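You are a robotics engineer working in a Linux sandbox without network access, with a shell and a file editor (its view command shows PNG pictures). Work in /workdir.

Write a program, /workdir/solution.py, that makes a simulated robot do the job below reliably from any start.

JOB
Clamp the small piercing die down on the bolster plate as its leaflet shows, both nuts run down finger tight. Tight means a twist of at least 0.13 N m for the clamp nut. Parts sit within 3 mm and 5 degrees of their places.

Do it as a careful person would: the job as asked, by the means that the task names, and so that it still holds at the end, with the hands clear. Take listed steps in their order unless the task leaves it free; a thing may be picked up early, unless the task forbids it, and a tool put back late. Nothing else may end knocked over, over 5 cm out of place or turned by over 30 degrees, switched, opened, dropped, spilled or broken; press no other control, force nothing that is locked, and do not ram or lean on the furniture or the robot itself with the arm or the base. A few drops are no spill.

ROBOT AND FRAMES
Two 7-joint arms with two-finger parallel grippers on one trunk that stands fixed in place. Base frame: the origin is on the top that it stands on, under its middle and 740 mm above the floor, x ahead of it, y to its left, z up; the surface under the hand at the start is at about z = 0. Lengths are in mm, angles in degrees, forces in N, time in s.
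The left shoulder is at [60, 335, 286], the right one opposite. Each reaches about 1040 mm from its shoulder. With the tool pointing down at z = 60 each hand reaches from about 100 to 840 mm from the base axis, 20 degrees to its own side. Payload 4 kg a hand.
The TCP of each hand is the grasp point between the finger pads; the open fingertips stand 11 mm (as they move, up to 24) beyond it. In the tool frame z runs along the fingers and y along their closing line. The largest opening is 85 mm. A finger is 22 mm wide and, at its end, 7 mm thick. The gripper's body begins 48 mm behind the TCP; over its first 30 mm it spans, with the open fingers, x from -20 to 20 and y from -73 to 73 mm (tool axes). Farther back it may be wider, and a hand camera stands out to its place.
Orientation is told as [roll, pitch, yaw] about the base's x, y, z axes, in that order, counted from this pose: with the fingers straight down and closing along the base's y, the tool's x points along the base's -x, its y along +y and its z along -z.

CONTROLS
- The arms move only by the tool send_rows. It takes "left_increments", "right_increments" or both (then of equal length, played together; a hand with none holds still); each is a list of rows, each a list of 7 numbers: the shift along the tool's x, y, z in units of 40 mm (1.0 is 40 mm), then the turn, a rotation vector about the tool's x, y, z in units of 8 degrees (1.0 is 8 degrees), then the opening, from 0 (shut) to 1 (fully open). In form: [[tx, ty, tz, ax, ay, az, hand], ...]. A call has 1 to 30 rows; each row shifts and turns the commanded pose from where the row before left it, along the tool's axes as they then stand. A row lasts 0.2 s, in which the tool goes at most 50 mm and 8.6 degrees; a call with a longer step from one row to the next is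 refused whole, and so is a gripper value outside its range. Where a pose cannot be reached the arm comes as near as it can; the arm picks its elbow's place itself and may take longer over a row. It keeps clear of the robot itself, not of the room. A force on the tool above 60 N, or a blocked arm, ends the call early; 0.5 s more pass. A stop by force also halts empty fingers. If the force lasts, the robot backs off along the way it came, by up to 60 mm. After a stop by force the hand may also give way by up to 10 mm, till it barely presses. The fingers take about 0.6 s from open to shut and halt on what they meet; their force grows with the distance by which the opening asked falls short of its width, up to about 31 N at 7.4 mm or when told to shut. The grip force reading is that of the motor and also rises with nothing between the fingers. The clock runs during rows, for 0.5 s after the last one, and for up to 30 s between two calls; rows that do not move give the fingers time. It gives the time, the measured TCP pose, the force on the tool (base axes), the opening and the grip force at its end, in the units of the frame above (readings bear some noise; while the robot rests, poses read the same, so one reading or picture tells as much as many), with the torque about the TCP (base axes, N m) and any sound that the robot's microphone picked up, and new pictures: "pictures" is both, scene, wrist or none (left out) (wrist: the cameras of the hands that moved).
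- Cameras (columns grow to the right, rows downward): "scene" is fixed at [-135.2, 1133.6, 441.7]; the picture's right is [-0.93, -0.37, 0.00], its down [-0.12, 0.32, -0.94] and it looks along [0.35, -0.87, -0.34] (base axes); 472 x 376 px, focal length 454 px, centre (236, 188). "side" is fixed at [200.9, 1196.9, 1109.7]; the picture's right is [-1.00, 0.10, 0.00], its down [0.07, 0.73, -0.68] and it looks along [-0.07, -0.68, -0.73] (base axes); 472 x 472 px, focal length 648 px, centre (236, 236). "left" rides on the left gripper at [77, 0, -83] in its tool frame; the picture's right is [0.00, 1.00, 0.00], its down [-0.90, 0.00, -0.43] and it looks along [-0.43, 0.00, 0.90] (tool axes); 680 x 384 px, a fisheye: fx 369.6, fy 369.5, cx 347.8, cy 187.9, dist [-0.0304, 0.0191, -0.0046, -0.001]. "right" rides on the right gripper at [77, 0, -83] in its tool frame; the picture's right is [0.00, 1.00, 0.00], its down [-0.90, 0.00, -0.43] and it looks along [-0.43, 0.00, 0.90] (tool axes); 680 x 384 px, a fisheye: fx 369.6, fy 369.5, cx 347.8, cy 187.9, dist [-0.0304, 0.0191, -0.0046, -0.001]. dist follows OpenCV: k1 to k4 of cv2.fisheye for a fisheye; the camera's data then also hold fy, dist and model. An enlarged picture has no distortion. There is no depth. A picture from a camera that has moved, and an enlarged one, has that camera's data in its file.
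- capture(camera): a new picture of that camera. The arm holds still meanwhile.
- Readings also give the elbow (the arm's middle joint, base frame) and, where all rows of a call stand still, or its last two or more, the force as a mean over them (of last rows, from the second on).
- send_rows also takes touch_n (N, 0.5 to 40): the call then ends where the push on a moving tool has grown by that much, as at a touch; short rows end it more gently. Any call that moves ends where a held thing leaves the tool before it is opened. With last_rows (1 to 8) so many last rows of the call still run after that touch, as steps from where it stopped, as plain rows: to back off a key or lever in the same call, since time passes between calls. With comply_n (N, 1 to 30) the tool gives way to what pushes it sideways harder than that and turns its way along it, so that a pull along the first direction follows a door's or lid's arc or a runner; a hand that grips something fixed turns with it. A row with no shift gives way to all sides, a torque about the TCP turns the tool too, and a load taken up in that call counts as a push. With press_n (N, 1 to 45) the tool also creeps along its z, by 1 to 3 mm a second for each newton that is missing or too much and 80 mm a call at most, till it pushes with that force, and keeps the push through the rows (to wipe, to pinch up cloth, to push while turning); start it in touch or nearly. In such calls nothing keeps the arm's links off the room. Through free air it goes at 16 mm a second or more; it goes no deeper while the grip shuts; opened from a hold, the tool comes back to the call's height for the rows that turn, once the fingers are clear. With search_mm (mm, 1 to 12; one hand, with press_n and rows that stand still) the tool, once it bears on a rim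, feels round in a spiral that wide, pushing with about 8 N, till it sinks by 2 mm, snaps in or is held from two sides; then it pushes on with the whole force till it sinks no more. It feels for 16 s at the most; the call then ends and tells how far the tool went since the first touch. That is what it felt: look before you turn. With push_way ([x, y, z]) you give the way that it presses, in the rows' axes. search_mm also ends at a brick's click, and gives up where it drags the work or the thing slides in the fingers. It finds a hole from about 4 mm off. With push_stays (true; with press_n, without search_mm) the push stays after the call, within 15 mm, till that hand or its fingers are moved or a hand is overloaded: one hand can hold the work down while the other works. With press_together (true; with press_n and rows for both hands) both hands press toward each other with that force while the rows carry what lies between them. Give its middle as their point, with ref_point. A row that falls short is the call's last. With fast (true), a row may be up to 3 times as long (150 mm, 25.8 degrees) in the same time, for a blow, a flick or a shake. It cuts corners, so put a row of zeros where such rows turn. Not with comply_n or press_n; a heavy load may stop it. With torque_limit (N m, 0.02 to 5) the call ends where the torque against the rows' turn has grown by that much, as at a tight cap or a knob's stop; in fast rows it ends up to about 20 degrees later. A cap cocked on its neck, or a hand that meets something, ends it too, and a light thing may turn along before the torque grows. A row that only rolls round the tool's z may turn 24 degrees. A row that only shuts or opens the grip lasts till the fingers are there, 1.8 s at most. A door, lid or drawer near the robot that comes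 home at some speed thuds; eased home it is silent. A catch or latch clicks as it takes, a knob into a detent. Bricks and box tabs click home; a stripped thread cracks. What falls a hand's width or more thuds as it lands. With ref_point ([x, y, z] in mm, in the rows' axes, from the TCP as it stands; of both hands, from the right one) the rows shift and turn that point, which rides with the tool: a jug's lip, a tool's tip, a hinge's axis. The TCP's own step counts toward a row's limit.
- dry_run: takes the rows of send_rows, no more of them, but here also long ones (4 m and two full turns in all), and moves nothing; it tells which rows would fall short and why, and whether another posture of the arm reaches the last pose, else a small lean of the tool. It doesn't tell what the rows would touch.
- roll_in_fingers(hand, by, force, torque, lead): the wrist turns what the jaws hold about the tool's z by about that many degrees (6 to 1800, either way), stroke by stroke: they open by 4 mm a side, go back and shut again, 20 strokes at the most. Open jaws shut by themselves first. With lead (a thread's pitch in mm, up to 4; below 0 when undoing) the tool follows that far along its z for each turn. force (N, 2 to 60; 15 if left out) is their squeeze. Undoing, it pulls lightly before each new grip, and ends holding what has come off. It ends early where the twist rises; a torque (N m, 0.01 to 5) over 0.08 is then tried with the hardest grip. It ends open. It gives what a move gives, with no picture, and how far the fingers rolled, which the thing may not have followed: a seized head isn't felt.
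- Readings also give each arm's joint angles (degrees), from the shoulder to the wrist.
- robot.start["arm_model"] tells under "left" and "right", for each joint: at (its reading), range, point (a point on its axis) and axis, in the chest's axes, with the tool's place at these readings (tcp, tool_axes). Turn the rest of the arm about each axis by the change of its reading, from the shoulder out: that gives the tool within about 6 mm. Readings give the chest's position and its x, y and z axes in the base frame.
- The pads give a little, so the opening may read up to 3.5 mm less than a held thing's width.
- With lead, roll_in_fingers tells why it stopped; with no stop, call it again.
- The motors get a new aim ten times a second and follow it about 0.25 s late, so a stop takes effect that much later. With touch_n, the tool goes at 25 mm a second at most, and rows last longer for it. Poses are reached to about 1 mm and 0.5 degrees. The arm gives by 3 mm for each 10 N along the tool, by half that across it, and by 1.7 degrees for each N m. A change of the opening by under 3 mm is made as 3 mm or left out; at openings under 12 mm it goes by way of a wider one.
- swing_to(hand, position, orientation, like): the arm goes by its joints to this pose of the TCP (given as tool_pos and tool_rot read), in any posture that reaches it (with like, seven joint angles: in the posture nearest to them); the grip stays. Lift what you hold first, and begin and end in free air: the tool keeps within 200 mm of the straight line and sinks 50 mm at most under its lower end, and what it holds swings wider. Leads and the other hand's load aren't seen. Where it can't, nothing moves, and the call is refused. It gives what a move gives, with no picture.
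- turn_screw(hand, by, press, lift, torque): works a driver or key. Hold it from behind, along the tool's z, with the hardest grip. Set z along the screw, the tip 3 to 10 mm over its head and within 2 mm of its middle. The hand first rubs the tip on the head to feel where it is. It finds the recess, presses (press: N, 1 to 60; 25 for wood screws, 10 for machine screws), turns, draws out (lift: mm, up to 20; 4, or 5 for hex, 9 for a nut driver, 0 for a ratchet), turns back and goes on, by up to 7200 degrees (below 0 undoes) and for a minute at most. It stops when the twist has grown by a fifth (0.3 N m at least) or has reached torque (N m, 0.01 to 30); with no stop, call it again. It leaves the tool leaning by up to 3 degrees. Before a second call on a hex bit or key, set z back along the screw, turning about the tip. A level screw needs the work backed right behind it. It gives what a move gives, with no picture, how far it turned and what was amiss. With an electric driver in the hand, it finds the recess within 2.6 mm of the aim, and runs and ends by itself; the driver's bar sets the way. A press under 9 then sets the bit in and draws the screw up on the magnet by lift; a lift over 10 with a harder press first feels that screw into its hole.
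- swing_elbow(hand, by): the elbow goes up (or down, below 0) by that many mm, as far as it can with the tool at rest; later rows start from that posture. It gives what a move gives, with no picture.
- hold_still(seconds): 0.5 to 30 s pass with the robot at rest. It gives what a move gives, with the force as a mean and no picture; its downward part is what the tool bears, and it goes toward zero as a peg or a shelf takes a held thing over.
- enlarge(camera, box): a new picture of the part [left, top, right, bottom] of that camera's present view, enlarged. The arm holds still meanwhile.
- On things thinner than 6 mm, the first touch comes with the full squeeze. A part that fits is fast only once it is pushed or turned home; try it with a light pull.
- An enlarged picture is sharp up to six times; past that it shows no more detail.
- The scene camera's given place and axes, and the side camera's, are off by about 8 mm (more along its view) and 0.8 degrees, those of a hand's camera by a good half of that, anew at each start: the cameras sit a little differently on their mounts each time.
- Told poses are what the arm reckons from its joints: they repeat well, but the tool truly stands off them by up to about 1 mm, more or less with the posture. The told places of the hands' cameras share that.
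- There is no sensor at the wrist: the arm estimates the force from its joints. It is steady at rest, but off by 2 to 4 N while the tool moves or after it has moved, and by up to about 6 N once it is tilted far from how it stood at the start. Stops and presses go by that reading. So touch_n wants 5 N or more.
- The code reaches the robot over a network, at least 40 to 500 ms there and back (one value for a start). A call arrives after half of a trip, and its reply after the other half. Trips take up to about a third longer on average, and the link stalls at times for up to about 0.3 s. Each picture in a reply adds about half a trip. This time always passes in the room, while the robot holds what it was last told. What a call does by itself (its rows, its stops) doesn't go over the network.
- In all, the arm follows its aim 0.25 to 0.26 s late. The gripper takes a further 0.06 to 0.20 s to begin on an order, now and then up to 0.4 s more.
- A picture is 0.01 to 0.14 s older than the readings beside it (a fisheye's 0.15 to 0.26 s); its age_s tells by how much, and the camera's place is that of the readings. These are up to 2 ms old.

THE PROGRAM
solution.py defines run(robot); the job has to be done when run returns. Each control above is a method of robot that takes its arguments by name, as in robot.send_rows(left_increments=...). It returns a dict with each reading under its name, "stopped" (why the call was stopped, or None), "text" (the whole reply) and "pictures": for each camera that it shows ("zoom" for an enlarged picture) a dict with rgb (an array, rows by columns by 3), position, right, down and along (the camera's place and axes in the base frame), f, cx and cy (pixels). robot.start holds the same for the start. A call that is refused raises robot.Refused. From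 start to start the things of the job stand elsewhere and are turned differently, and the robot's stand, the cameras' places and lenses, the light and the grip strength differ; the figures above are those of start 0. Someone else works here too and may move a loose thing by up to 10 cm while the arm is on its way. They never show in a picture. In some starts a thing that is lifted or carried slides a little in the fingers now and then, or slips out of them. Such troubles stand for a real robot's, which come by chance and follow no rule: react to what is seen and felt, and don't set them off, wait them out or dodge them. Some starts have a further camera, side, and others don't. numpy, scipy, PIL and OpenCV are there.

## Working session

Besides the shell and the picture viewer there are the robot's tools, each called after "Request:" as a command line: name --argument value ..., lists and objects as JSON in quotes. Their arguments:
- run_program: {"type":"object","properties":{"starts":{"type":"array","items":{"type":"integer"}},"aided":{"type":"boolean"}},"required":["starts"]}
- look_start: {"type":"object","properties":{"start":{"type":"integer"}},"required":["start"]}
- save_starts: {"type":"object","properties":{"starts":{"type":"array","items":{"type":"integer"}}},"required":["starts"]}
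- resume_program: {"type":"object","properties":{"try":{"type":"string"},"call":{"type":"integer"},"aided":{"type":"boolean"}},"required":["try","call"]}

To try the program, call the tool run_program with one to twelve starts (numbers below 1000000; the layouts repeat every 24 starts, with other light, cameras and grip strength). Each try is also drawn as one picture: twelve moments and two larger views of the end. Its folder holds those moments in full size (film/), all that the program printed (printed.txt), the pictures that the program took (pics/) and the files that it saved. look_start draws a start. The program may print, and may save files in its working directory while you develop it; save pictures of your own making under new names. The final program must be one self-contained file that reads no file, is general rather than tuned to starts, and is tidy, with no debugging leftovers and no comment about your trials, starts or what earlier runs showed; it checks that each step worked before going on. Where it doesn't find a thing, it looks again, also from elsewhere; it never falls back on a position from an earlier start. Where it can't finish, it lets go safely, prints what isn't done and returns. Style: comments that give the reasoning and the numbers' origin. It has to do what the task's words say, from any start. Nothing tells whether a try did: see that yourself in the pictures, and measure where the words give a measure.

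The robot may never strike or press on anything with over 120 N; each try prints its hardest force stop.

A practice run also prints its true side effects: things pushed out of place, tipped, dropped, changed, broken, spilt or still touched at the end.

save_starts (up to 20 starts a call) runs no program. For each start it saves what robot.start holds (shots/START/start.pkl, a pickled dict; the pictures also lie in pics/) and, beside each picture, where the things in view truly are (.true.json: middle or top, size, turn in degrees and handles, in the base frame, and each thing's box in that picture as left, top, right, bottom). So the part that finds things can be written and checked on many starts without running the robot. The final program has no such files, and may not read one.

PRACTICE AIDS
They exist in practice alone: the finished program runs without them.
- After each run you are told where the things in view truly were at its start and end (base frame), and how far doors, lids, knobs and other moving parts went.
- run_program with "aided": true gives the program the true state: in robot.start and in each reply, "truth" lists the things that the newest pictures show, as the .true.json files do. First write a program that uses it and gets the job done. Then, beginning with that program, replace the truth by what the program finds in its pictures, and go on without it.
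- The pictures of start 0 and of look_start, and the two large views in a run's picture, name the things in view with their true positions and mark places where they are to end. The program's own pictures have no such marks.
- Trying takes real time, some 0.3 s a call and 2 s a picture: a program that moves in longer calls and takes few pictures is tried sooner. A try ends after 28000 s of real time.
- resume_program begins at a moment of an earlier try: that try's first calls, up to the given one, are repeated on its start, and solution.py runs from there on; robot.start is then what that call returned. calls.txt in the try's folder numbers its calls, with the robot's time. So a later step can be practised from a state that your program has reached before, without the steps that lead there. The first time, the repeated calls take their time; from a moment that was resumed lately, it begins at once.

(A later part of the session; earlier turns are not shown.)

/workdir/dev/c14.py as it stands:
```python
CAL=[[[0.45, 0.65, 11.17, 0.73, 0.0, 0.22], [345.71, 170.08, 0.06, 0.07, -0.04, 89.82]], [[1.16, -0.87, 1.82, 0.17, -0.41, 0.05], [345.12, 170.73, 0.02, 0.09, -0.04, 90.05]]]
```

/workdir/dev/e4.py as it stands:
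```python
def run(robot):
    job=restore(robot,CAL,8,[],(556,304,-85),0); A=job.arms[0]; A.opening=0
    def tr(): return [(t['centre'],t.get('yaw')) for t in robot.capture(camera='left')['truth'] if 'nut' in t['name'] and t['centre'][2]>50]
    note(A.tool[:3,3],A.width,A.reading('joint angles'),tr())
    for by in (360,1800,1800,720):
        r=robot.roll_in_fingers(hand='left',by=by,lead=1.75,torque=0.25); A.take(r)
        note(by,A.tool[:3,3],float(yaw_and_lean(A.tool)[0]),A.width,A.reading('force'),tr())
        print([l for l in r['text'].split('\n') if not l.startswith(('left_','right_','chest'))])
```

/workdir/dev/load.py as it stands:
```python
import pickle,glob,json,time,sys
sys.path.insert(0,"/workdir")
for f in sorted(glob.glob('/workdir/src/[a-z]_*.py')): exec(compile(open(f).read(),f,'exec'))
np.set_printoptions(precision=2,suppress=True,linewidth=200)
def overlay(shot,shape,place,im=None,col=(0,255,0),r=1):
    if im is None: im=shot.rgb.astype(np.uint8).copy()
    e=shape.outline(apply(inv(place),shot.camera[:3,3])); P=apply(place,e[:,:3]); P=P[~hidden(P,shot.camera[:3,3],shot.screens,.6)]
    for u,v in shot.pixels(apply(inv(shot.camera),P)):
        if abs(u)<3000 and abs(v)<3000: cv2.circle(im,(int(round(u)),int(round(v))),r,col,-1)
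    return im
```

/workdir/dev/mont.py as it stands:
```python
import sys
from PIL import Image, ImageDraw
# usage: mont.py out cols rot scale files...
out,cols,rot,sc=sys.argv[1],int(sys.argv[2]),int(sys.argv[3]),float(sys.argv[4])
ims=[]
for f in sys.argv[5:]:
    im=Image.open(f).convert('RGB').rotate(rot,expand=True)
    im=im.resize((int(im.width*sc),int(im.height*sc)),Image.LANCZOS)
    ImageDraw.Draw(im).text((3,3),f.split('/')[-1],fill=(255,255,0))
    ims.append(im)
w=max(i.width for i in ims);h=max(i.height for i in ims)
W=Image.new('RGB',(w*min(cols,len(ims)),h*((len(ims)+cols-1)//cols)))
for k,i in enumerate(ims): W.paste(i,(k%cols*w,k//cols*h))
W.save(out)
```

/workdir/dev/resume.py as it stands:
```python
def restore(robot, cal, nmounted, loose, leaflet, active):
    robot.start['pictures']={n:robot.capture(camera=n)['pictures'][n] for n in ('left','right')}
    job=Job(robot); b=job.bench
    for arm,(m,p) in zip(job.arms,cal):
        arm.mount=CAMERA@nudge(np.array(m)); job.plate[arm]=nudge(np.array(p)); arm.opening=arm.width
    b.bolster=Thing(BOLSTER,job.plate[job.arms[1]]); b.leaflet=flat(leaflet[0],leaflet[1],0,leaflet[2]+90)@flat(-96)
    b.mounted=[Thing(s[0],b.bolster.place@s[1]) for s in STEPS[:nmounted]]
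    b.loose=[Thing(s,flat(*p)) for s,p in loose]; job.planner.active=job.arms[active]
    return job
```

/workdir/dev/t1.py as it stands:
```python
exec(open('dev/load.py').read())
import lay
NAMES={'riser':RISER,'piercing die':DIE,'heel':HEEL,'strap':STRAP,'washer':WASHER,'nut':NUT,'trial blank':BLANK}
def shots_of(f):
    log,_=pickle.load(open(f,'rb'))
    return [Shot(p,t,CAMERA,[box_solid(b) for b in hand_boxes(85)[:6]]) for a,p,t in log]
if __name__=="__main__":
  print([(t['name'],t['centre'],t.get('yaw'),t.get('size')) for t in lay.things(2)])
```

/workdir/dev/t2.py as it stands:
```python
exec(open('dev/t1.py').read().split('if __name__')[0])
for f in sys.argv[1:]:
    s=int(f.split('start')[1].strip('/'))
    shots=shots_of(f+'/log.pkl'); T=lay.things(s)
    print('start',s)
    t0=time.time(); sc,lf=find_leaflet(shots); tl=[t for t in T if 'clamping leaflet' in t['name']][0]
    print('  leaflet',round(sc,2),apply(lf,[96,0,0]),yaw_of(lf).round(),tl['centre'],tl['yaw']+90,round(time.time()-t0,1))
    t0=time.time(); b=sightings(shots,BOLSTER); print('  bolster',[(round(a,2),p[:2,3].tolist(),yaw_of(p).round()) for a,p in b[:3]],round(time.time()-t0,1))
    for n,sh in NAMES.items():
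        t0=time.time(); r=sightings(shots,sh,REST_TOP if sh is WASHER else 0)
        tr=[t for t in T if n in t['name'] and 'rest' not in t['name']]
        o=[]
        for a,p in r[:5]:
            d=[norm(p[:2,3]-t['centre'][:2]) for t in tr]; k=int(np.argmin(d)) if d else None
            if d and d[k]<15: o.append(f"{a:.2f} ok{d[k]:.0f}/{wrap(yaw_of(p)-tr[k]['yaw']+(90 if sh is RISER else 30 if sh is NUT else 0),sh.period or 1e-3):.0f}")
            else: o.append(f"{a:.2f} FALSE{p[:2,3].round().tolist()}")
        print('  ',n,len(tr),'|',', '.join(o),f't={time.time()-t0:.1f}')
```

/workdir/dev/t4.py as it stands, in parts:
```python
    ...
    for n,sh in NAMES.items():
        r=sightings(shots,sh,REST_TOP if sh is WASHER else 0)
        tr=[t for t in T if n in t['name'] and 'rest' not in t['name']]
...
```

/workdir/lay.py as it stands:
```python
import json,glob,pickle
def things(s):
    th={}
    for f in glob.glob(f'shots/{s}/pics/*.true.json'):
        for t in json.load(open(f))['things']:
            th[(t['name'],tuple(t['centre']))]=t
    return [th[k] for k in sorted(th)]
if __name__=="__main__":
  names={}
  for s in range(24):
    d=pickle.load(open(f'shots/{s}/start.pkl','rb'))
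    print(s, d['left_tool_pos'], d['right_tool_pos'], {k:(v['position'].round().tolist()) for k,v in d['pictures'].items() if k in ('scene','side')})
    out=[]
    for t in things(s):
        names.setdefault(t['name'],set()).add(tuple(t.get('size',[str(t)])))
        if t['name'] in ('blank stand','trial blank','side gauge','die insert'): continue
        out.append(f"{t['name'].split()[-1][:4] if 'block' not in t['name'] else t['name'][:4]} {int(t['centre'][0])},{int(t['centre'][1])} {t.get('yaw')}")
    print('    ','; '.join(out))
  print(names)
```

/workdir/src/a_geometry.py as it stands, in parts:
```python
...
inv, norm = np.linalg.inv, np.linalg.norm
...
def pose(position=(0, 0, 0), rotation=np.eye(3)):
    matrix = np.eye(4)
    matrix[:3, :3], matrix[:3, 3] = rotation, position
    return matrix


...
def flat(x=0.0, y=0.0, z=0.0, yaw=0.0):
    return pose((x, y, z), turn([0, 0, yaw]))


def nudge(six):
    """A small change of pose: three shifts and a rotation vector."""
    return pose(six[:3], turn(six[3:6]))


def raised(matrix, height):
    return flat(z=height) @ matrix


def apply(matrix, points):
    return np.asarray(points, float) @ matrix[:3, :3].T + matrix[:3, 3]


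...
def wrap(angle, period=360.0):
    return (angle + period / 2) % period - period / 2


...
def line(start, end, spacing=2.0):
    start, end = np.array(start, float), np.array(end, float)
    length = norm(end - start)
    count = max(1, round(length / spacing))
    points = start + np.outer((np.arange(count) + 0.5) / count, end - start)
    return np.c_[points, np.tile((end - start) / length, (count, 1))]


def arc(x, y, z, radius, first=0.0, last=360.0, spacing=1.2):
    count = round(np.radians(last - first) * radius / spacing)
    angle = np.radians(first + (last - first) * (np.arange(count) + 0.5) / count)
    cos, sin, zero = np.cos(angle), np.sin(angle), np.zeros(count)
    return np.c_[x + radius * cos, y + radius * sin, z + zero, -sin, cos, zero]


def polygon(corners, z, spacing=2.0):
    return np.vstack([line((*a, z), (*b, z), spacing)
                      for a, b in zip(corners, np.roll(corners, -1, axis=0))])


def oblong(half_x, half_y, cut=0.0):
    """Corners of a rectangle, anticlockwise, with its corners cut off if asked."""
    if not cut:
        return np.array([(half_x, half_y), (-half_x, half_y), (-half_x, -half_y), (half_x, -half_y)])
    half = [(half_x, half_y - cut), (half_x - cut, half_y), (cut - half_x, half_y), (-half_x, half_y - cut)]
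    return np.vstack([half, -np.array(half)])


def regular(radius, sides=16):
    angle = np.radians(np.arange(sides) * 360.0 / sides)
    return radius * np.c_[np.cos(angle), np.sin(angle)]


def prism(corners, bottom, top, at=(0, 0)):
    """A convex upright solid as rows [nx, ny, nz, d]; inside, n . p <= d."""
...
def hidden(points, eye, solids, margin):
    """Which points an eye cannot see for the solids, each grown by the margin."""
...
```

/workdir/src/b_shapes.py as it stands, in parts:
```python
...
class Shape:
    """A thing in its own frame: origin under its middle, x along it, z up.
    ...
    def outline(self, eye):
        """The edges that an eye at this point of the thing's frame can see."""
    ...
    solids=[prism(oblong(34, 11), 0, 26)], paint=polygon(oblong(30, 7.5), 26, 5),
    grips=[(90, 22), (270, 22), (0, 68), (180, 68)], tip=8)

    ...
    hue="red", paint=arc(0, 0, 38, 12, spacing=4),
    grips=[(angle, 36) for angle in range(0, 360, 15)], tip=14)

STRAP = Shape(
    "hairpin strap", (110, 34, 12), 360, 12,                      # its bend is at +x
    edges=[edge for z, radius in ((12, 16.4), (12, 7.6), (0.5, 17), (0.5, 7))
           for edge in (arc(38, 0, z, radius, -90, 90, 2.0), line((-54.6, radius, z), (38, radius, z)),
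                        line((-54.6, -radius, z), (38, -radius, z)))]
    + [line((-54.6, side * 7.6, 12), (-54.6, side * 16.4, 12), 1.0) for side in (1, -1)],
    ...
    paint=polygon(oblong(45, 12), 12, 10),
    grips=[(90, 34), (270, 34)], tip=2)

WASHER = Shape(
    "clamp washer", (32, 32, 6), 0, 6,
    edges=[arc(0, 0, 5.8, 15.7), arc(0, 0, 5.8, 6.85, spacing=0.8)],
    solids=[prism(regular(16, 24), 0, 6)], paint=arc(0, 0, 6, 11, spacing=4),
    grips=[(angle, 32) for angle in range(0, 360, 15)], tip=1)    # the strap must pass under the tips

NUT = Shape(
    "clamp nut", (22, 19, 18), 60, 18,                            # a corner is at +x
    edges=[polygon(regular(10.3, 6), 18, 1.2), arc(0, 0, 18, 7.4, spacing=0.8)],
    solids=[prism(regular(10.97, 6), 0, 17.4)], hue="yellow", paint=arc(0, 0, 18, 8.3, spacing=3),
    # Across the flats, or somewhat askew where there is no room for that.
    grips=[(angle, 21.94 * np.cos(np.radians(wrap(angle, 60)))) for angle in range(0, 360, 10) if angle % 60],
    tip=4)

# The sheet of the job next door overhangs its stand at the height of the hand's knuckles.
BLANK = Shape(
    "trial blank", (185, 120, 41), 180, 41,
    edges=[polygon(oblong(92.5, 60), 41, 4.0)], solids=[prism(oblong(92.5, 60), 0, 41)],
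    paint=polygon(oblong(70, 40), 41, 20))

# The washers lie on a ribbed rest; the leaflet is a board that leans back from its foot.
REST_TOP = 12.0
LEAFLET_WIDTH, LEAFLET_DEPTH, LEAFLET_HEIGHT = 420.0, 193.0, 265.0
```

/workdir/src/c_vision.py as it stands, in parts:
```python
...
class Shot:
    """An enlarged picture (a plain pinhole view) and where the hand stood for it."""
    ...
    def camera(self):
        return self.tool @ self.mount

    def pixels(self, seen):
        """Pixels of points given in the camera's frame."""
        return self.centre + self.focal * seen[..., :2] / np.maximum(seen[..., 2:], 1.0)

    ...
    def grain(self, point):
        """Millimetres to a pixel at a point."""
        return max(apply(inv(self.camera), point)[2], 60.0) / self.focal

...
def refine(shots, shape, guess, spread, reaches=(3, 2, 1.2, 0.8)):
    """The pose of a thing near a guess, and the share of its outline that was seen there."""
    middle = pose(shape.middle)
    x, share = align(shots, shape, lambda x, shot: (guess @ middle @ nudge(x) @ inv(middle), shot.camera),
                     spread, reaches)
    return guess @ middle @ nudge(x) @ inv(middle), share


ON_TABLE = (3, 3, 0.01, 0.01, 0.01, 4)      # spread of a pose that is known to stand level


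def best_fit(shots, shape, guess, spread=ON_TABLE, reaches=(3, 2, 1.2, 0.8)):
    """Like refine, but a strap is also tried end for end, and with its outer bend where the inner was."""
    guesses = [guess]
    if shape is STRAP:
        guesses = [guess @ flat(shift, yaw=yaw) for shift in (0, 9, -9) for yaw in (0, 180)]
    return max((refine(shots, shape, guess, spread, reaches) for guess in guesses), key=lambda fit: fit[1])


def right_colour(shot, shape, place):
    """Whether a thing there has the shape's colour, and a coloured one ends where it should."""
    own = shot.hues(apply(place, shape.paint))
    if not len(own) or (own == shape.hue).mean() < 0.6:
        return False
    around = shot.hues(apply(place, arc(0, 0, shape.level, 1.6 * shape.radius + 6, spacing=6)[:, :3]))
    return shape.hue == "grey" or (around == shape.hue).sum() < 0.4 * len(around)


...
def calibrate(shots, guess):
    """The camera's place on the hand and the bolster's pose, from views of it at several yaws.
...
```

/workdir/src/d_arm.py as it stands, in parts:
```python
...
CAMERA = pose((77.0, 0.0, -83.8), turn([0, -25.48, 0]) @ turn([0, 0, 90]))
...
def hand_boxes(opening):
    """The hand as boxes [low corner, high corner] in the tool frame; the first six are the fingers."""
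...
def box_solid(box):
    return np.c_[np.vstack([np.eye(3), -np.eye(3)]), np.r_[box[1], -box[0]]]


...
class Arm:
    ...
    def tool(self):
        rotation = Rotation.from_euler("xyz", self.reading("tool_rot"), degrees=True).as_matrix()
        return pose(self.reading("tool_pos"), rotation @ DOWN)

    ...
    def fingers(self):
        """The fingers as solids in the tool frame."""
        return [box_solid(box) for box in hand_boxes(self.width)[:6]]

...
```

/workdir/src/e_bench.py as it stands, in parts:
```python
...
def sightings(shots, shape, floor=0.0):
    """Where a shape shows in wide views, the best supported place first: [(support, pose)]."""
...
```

Request:
resume_program --try "019_start3" --call 478 --aided true

```text
start 3: the program ran to its end; ended at 1027 s after 11 calls; force stops 0; side effects: none; picture: runs/020_start3/film.png
truly, at the start (base frame, mm): piercing die middle [121.0, 133.0, 15.0], turned 0.0 degrees; riser block middle [387.0, 438.0, 13.0], turned -154.0 degrees; heel block middle [190.0, 211.0, 19.0], turned 152.0 degrees; hairpin strap middle [187.0, 0.0, 6.0], turned 90.0 degrees; clamp washer middle [394.0, -41.0, 15.0], turned -95.0 degrees; riser block middle [242.0, 515.0, 13.0], turned 29.0 degrees; heel block middle [317.0, 587.0, 19.0], turned 147.0 degrees; hairpin strap middle [546.0, -54.0, 6.0], turned 120.0 degrees; clamp washer middle [390.0, -95.0, 15.0], turned -95.0 degrees; clamp nut middle [492.0, 44.0, 9.0], turned -82.0 degrees; clamp nut middle [223.0, -184.0, 9.0], turned -147.0 degrees; clamping leaflet middle [556.0, 304.0, 133.0], turned -85.0 degrees; washer rest middle [392.0, -68.0, 6.0], turned -95.0 degrees; trial blank middle [331.0, -305.0, 40.0], turned -90.0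 degrees; blank stand middle [346.0, -305.0, 20.0], turned -90.0 degrees; die insert middle [226.0, -285.0, 7.0], turned 90.0 degrees
truly, at the end (base frame, mm): piercing die middle [346.0, 171.0, 65.0], turned -90.0 degrees; riser block middle [346.0, 206.0, 37.0], turned 90.0 degrees; heel block middle [346.0, 30.0, 43.0], turned 122.0 degrees; hairpin strap middle [346.0, 274.0, 68.0], turned 90.0 degrees; clamp washer middle [249.0, 227.0, 3.0], turned -63.0 degrees; riser block middle [346.0, 134.0, 37.0], turned 89.0 degrees; heel block middle [346.0, 309.0, 43.0], turned -32.0 degrees; hairpin strap middle [346.0, 69.0, 68.0], turned -90.0 degrees; clamp washer middle [347.0, 251.0, 77.0], turned 141.0 degrees; clamp nut middle [346.0, 252.0, 89.0], turned -14.0 degrees; clamp nut middle [223.0, -184.0, 9.0], turned -147.0 degrees; clamping leaflet middle [556.0, 304.0, 133.0], turned -85.0 degrees; washer rest middle [392.0, -68.0, 6.0], turned -95.0 degrees; die insert middle [226.0, -365.0, 7.0], turned -90.0 degrees; trial blank middle [331.0, -305.0, 40.0], turned -90.0 degrees; blank stand middle [346.0, -305.0, 20.0], turned -90.0 degrees
[346.4 251.7 120.2] 19.4 [138.2 -53.4  88.7 130.4  59.4  68.2 -52.9] [([346.0, 252.0, 100.0], -1.0)]
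360 [346.3 251.8 118.5] -30.5 29.3 [-0.1  1.8  0.8] [([346.0, 252.0, 98.0], -1.0)]
['time_s: 867.5', 'fingers rolled: 360.0', 'strokes: 3']
1800 [345.8 251.8 113.6] -80.6 29.3 [-0.7 -0.5 -1.4] [([346.0, 252.0, 93.0], 130.0)]
['time_s: 939.1', 'fingers rolled: 950.0', 'strokes: 6']
1800 [345.8 252.1 110. ] 19.5 29.3 [-0.9 -0.6 -0.2] [([346.0, 252.0, 89.0], -11.0)]
['time_s: 1014.5', 'fingers rolled: 835.0', 'strokes: 7', 'stopped: the twist at the wrist rose to the torque asked for']
720 [346.1 252.1 109.8] 16.8 29.3 [-1.   0.3 -1. ] [([346.0, 252.0, 89.0], -14.0)]
['time_s: 1026.7', 'fingers rolled: 1.0', 'strokes: 2', 'stopped: the twist at the wrist rose to the torque asked for']
```

```bash
cd /workdir
python3 dev/mont.py pics/m.png 2 0 0.8 runs/019_start3/pics/515_zoom.png runs/019_start3/pics/520_zoom.png; cat runs/019_start3/pics/520_zoom.json | head -c 600; grep -c . runs/020_start3/calls.txt
```

```text
{"position": [413.3, 211.3, 229.1], "right": [-0.5045, -0.8634, -0.0012], "down": [-0.7791, 0.4547, 0.4315], "along": [-0.372, 0.2186, -0.9021], "f": 911.9, "cx": 346.2, "cy": 104.5, "age_s": 0.231}489
```

View /workdir/pics/m.png

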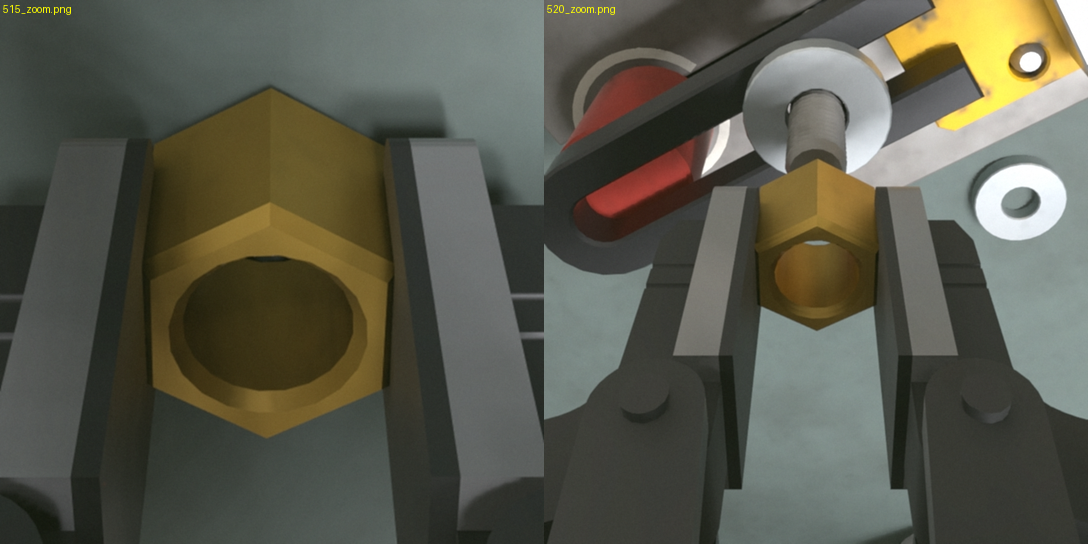

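```bash
cd /workdir && cat >> dev/load.py <<'E'
def saved_shot(path,mount=CAMERA,width=85):
    j=json.load(open(path.replace('.png','.json'))); j['rgb']=cv2.imread(path)[...,::-1]
    R=Rotation.from_matrix(np.array([j['right'],j['down'],j['along']]).T@CAMERA[:3,:3].T).as_matrix()
    return Shot(j,pose(np.array(j['position'])-R@CAMERA[:3,3],R),mount,[box_solid(b) for b in hand_boxes(width)[:6]])
def crop(shot,im,point,r,size=500):
    c=shot.pixels(apply(inv(shot.camera),point)); h=r/shot.grain(point); k=size/(2*h)
    return cv2.warpAffine(im,np.array([[k,0,size/2-k*c[0]],[0,k,size/2-k*c[1]]]),(size,size),flags=cv2.INTER_CUBIC)
E
cat > dev/t7.py <<'E'
exec(open('dev/load.py').read())
st=pickle.load(open('runs/019_start3/state.pkl','rb')); m=st['mount']['left']
a=saved_shot('runs/019_start3/pics/515_zoom.png',m,19.4); b=saved_shot('runs/019_start3/pics/520_zoom.png',m,19)
H=st['held']; H0=H@flat(-.45,-.84,4.65)
P=apply(H0,NUT.middle)
ims=[crop(s,im,apply(s.tool,P),20,440) for s,im in ((a,overlay(a,NUT,a.tool@H0)),(b,overlay(b,NUT,b.tool@H0,r=0)),(b,overlay(b,NUT,b.tool@H,r=0)))]
cv2.imwrite('pics/m.png',np.hstack(ims)[...,::-1])
E
python3 dev/t7.py
```

```text
(no output)
```

View /workdir/pics/m.png

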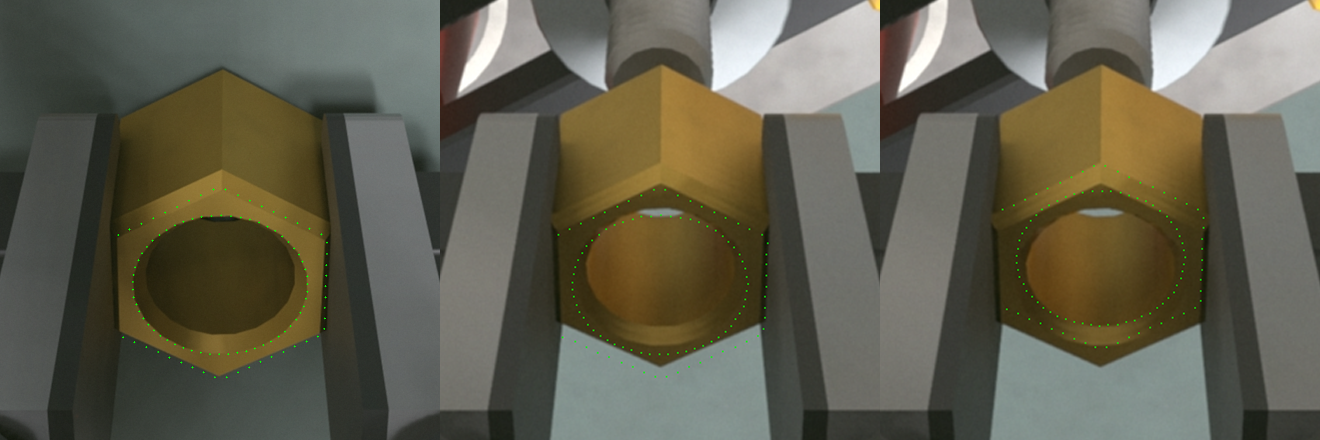

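```bash
cd /workdir && cat > dev/t7.py <<'E'
exec(open('dev/load.py').read())
st=pickle.load(open('runs/019_start3/state.pkl','rb')); m=st['mount']['left']
a=saved_shot('runs/019_start3/pics/515_zoom.png',m,19.4); b=saved_shot('runs/019_start3/pics/520_zoom.png',m,19)
H=st['held']; H0=H@flat(-.45,-.84,4.65)
def mk(zc=16.3,rb=6.3,zb=16.3,z0=1.7,R=10.97,Rt=10.3,rt=7.4):
    return Shape("n",(22,19,18),60,18,edges=[polygon(regular(Rt,6),18,1.2),arc(0,0,18,rt,spacing=.8),polygon(regular(R,6),zc,1.2),polygon(regular(R,6),z0,1.2),arc(0,0,zb,rb,spacing=.8)]+[line((*c,z0),(*c,zc),1.2) for c in regular(R,6)],solids=[prism(regular(10.97,6),0,zb)],paint=arc(0,0,18,8))
from scipy.optimize import minimize
def cost(v,S=None):
    S=mk(*v[6:]); P=a.tool@H0@nudge(np.r_[v[:3],0,0,v[5]]); e=S.outline(apply(inv(P),a.camera[:3,3])); W=apply(P,e[:,:3]); k=~hidden(W,a.camera[:3,3],a.screens,.3)
    px=a.pixels(apply(inv(a.camera),W[k])); return -cv2.remap(G,px[None].astype(np.float32),None,cv2.INTER_LINEAR).mean()+.002*v[2]**2
L=cv2.GaussianBlur(a.light,(0,0),2.5); G=np.sqrt(sum(cv2.Sobel(L,cv2.CV_32F,*o)**2 for o in((1,0),(0,1))).sum(2)); G=cv2.GaussianBlur((G/(G+.03)).astype(np.float32),(0,0),1.5)
v0=np.r_[np.zeros(6),16.3,6.3,16.3,1.7,10.97,10.3,7.4]
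r=minimize(cost,v0,method='Powell',bounds=[(x-1,x+1) for x in v0]); print(r.x,r.fun,cost(v0))
S=mk(*r.x[6:]); P=apply(H0,NUT.middle); ims=[]
for s in (a,b):
    fits=[refine([s],S,raised(s.tool@H0,-dz),(1.5,1.5,2,.3,.3,.3),(2.5,1.8,1.2,.8)) for dz in (0,3,6,9)]
    print([(round(f[1],2),(inv(s.tool@H0)@f[0])[:3,3].round(1).tolist()) for f in fits])
    ims.append(crop(s,overlay(s,S,max(fits,key=lambda f:f[1])[0],r=int(s is a)),apply(s.tool,P),20,440))
cv2.imwrite('pics/m.png',np.hstack(ims)[...,::-1])
E
python3 dev/t7.py
```

```text
[ 0.01  0.04 -0.04  1.    1.   -0.92 16.76  6.44 16.59  1.19 11.2   9.94  7.33] -0.7200468744663984 -0.5801165699958801
[(0.97, [-0.0, 0.1, -0.1]), (0.96, [0.1, 0.3, -0.4]), (0.36, [-0.2, -0.0, -4.9]), (0.3, [0.4, 1.1, -6.8])]
[(0.87, [0.1, 0.3, -1.3]), (0.87, [0.2, 0.5, -1.6]), (0.5, [0.1, 0.5, -4.2]), (0.34, [0.5, 1.2, -6.9])]
```

View /workdir/pics/m.png

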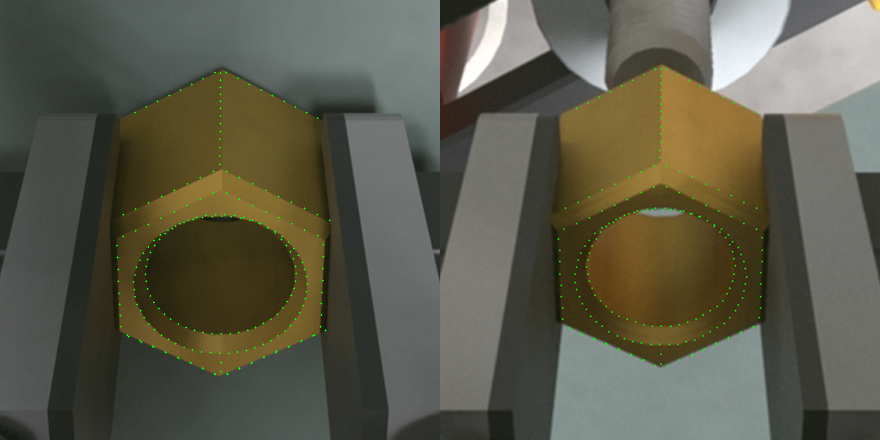

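```bash
cd /workdir && python3 - <<'E'
s=open('src/b_shapes.py').read()
a=s.index('NUT = Shape('); b=s.index('# The sheet of the job')
s=s[:a]+'''NUT = Shape(
    "clamp nut", (22, 19, 18), 60, 18,                            # a corner is at +x
    edges=[polygon(regular(radius, 6), z, 1.2) for z, radius in ((18, 10.1), (16.7, 11.1), (1.2, 11.1))]
    + [arc(0, 0, z, radius, spacing=0.8) for z, radius in ((18, 7.35), (16.6, 6.4))]
    + [line((*corner, 1.2), (*corner, 16.7), 1.2) for corner in regular(11.1, 6)],
    solids=[prism(regular(10.97, 6), 0, 16.6)], hue="yellow", paint=arc(0, 0, 18, 8.3, spacing=3),
    # Across the flats, or somewhat askew where there is no room for that.
    grips=[(angle, 21.94 * np.cos(np.radians(wrap(angle, 60)))) for angle in range(0, 360, 10) if angle % 60],
    tip=3)

# Each washer lies on a rib of this rest, so that fingers can reach below it.
REST = Shape(
    "washer rest", (100, 40, 12), 180, 12,
    edges=[polygon(oblong(7, 20) + (x, 0), 12, 1.0) for x in (27, -27)],
    solids=[prism(oblong(7, 20), 0, 12, (x, 0)) for x in (27, -27)], paint=arc(0, 0, 4, 8))
REST_FLOOR, RIB_SPACING = 4.0, 54.0

'''+s[b:]
s=s.replace('''# The washers lie on a ribbed rest; the leaflet is a board that leans back from its foot.
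REST_TOP = 12.0
''','''# The leaflet is a board that leans back from its foot.
''')
s=s.replace("(0, 68), (180, 68)], tip=8)","(0, 68), (180, 68)], tip=4)")
s=s.replace("range(0, 360, 15)], tip=14)","range(0, 360, 15)], tip=10)")
s=s.replace("grips=[(90, 34), (270, 34)], tip=2)","grips=[(90, 34), (270, 34)], tip=1.5)")
s=s.replace("tip=1)    # the strap must pass under the tips","tip=1)")
open('src/b_shapes.py','w').write(s)
s=open('src/c_vision.py').read()
s=s.replace('''def best_fit(shots''','''ANYHOW = (4, 4, 6, 8, 8, 4)                 # and of one that may have fallen on something


def best_fit(shots''').replace("stand level\n\n\nANYHOW","stand level\nANYHOW")
open('src/c_vision.py','w').write(s)
E
sed -i 's/REST_TOP/12/' dev/t2.py dev/t4.py
cat > dev/t8.py <<'E'
exec(open('dev/t1.py').read().split('if __name__')[0])
F=[box_solid(b) for b in hand_boxes(85)[:6]]
for f in sys.argv[1:]:
    s=int(f.split('start')[1].strip('/')); log,(B,cal)=pickle.load(open(f+'/log.pkl','rb')); T=lay.things(s%24)
    M={arm:calibrate([Shot(p,t,CAMERA,F) for a,p,t in cal if a==arm],B)[0] for arm in ('left','right')}
    shots=[Shot(p,t,M[a],F) for a,p,t in log]
    print(s)
    for n,sh in NAMES.items():
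        if sh is BLANK: continue
        tr=[t for t in T if n in t['name'] and 'rest' not in t['name']]; o=[]
        for fl in ((12,0) if sh is WASHER else (0,)):
          for a,p in sightings(shots,sh,fl)[:len(tr)+2]:
            p,share=best_fit(shots,sh,p)
            d=[norm(p[:2,3]-t['centre'][:2]) for t in tr]; k=int(np.argmin(d))
            o.append(f"{a:.2f}/{share:.2f} "+(f"ok{d[k]:.0f}" if d[k]<15 else "F"))
        print('  ',n,'|',', '.join(o))
E
python3 dev/t8.py runs/012_start2[78] > /tmp/a.txt & python3 dev/t8.py runs/012_start29 runs/012_start36 >/tmp/b.txt; wait; cat /tmp/a.txt /tmp/b.txt
```

```text
27
   riser | 1.22/0.82 ok2, 1.19/0.83 ok2, 0.64/0.36 F, 0.62/0.32 F
   piercing die | 0.92/0.87 ok0
   heel | 1.27/0.70 ok1, 1.26/0.76 ok2, 0.64/0.16 F, 0.63/0.14 F
   strap | 1.12/0.50 ok8, 1.11/0.69 ok1, 0.78/0.25 F, 0.62/0.34 F
   washer | 1.28/0.78 ok0, 1.28/0.81 ok0, 1.28/0.47 ok11, 1.28/0.44 ok11
   nut | 1.25/0.58 ok0, 1.22/0.73 ok0, 0.90/0.33 F
28
   riser | 1.24/0.86 ok1, 0.93/0.93 ok2, 0.63/0.23 F, 0.62/0.29 F
   piercing die | 1.03/0.84 ok2
   heel | 1.28/0.77 ok3, 1.27/0.70 ok2
   strap | 1.18/0.66 ok1, 1.15/0.76 ok1, 0.87/0.29 F, 0.74/0.25 F
   washer | 1.29/0.85 ok1, 1.28/0.83 ok1, 0.75/0.36 F, 1.29/0.43 ok5, 1.28/0.46 ok5
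   nut | 1.21/0.65 ok0, 1.21/0.68 ok1, 0.98/0.30 F, 0.65/0.21 F
29
   riser | 1.22/0.71 ok2, 1.21/0.66 ok2, 0.65/0.30 F, 0.63/0.24 F
   piercing die | 1.06/0.78 ok3
   heel | 1.28/0.53 ok2, 0.98/0.81 ok1
   strap | 1.14/0.46 ok8, 1.13/0.30 ok9, 0.78/0.30 F, 0.59/0.36 F
   washer | 1.29/0.98 ok2, 1.29/0.93 ok1, 1.29/0.42 ok3, 1.28/0.60 ok11
   nut | 1.22/0.65 ok1, 1.22/0.50 ok0, 0.86/0.22 F, 0.63/0.39 F
36
   riser | 1.24/0.92 ok1, 1.23/0.90 ok1, 0.65/0.31 F, 0.63/0.25 F
   piercing die | 0.92/0.90 ok1
   heel | 1.26/0.74 ok0, 1.25/0.71 ok1
   strap | 1.15/0.87 ok2, 1.11/0.88 ok0, 0.80/0.26 F, 0.71/0.24 F
   washer | 1.29/0.98 ok0, 1.29/1.00 ok0, 1.29/0.38 ok2, 1.29/0.52 ok6
   nut | 1.23/0.60 ok1, 1.22/0.71 ok2, 0.66/0.32 F, 0.58/0.37 F
```

```bash
cd /workdir && python3 - <<'E'
s=open('src/c_vision.py').read()
a=s.index('def best_fit('); b=s.index('def right_colour')
s=s[:a]+'''def best_fit(shots, shape, guess, spread=ON_TABLE, reaches=(3, 2, 1.2, 0.8)):
    """Like refine.  A strap's top can be as dull as the bench, and the search then takes its
    lower edges for its upper ones; so it is also tried a little aside, and end for end."""
    guesses = [guess]
    if shape is STRAP:
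        guesses = [guess @ flat(x, y, 0, yaw) for yaw in (0, 180)
                   for x, y in ((0, 0), (0, 8), (0, -8), (8, 0), (-8, 0))]
    return max((refine(shots, shape, guess, spread, reaches) for guess in guesses), key=lambda fit: fit[1])


'''+s[b:]
open('src/c_vision.py','w').write(s)
E
grep -n "ANYHOW\|ON_TABLE =" src/*.py; grep -n "REST" src/*.py | cut -c1-140
python3 dev/t8.py runs/012_start27 > /tmp/a.txt & python3 dev/t8.py runs/012_start29 >/tmp/b.txt; wait; grep -h strap /tmp/a.txt /tmp/b.txt
```

```text
src/c_vision.py:173:ON_TABLE = (3, 3, 0.01, 0.01, 0.01, 4)      # spread of a pose that is known to stand level
src/c_vision.py:174:ANYHOW = (4, 4, 6, 8, 8, 4)                 # and of one that may have fallen on something
src/b_shapes.py:114:REST = Shape(
src/b_shapes.py:118:REST_FLOOR, RIB_SPACING = 4.0, 54.0
src/g_job.py:117:                found = [place for _, place in sightings(shots, shape, REST_TOP if shape is WASHER else 0)
   strap | 1.12/0.90 ok1, 1.11/0.69 ok1, 0.78/0.34 F, 0.62/0.34 F
   strap | 1.14/0.81 ok1, 1.13/0.74 ok2, 0.78/0.30 F, 0.59/0.35 F
```

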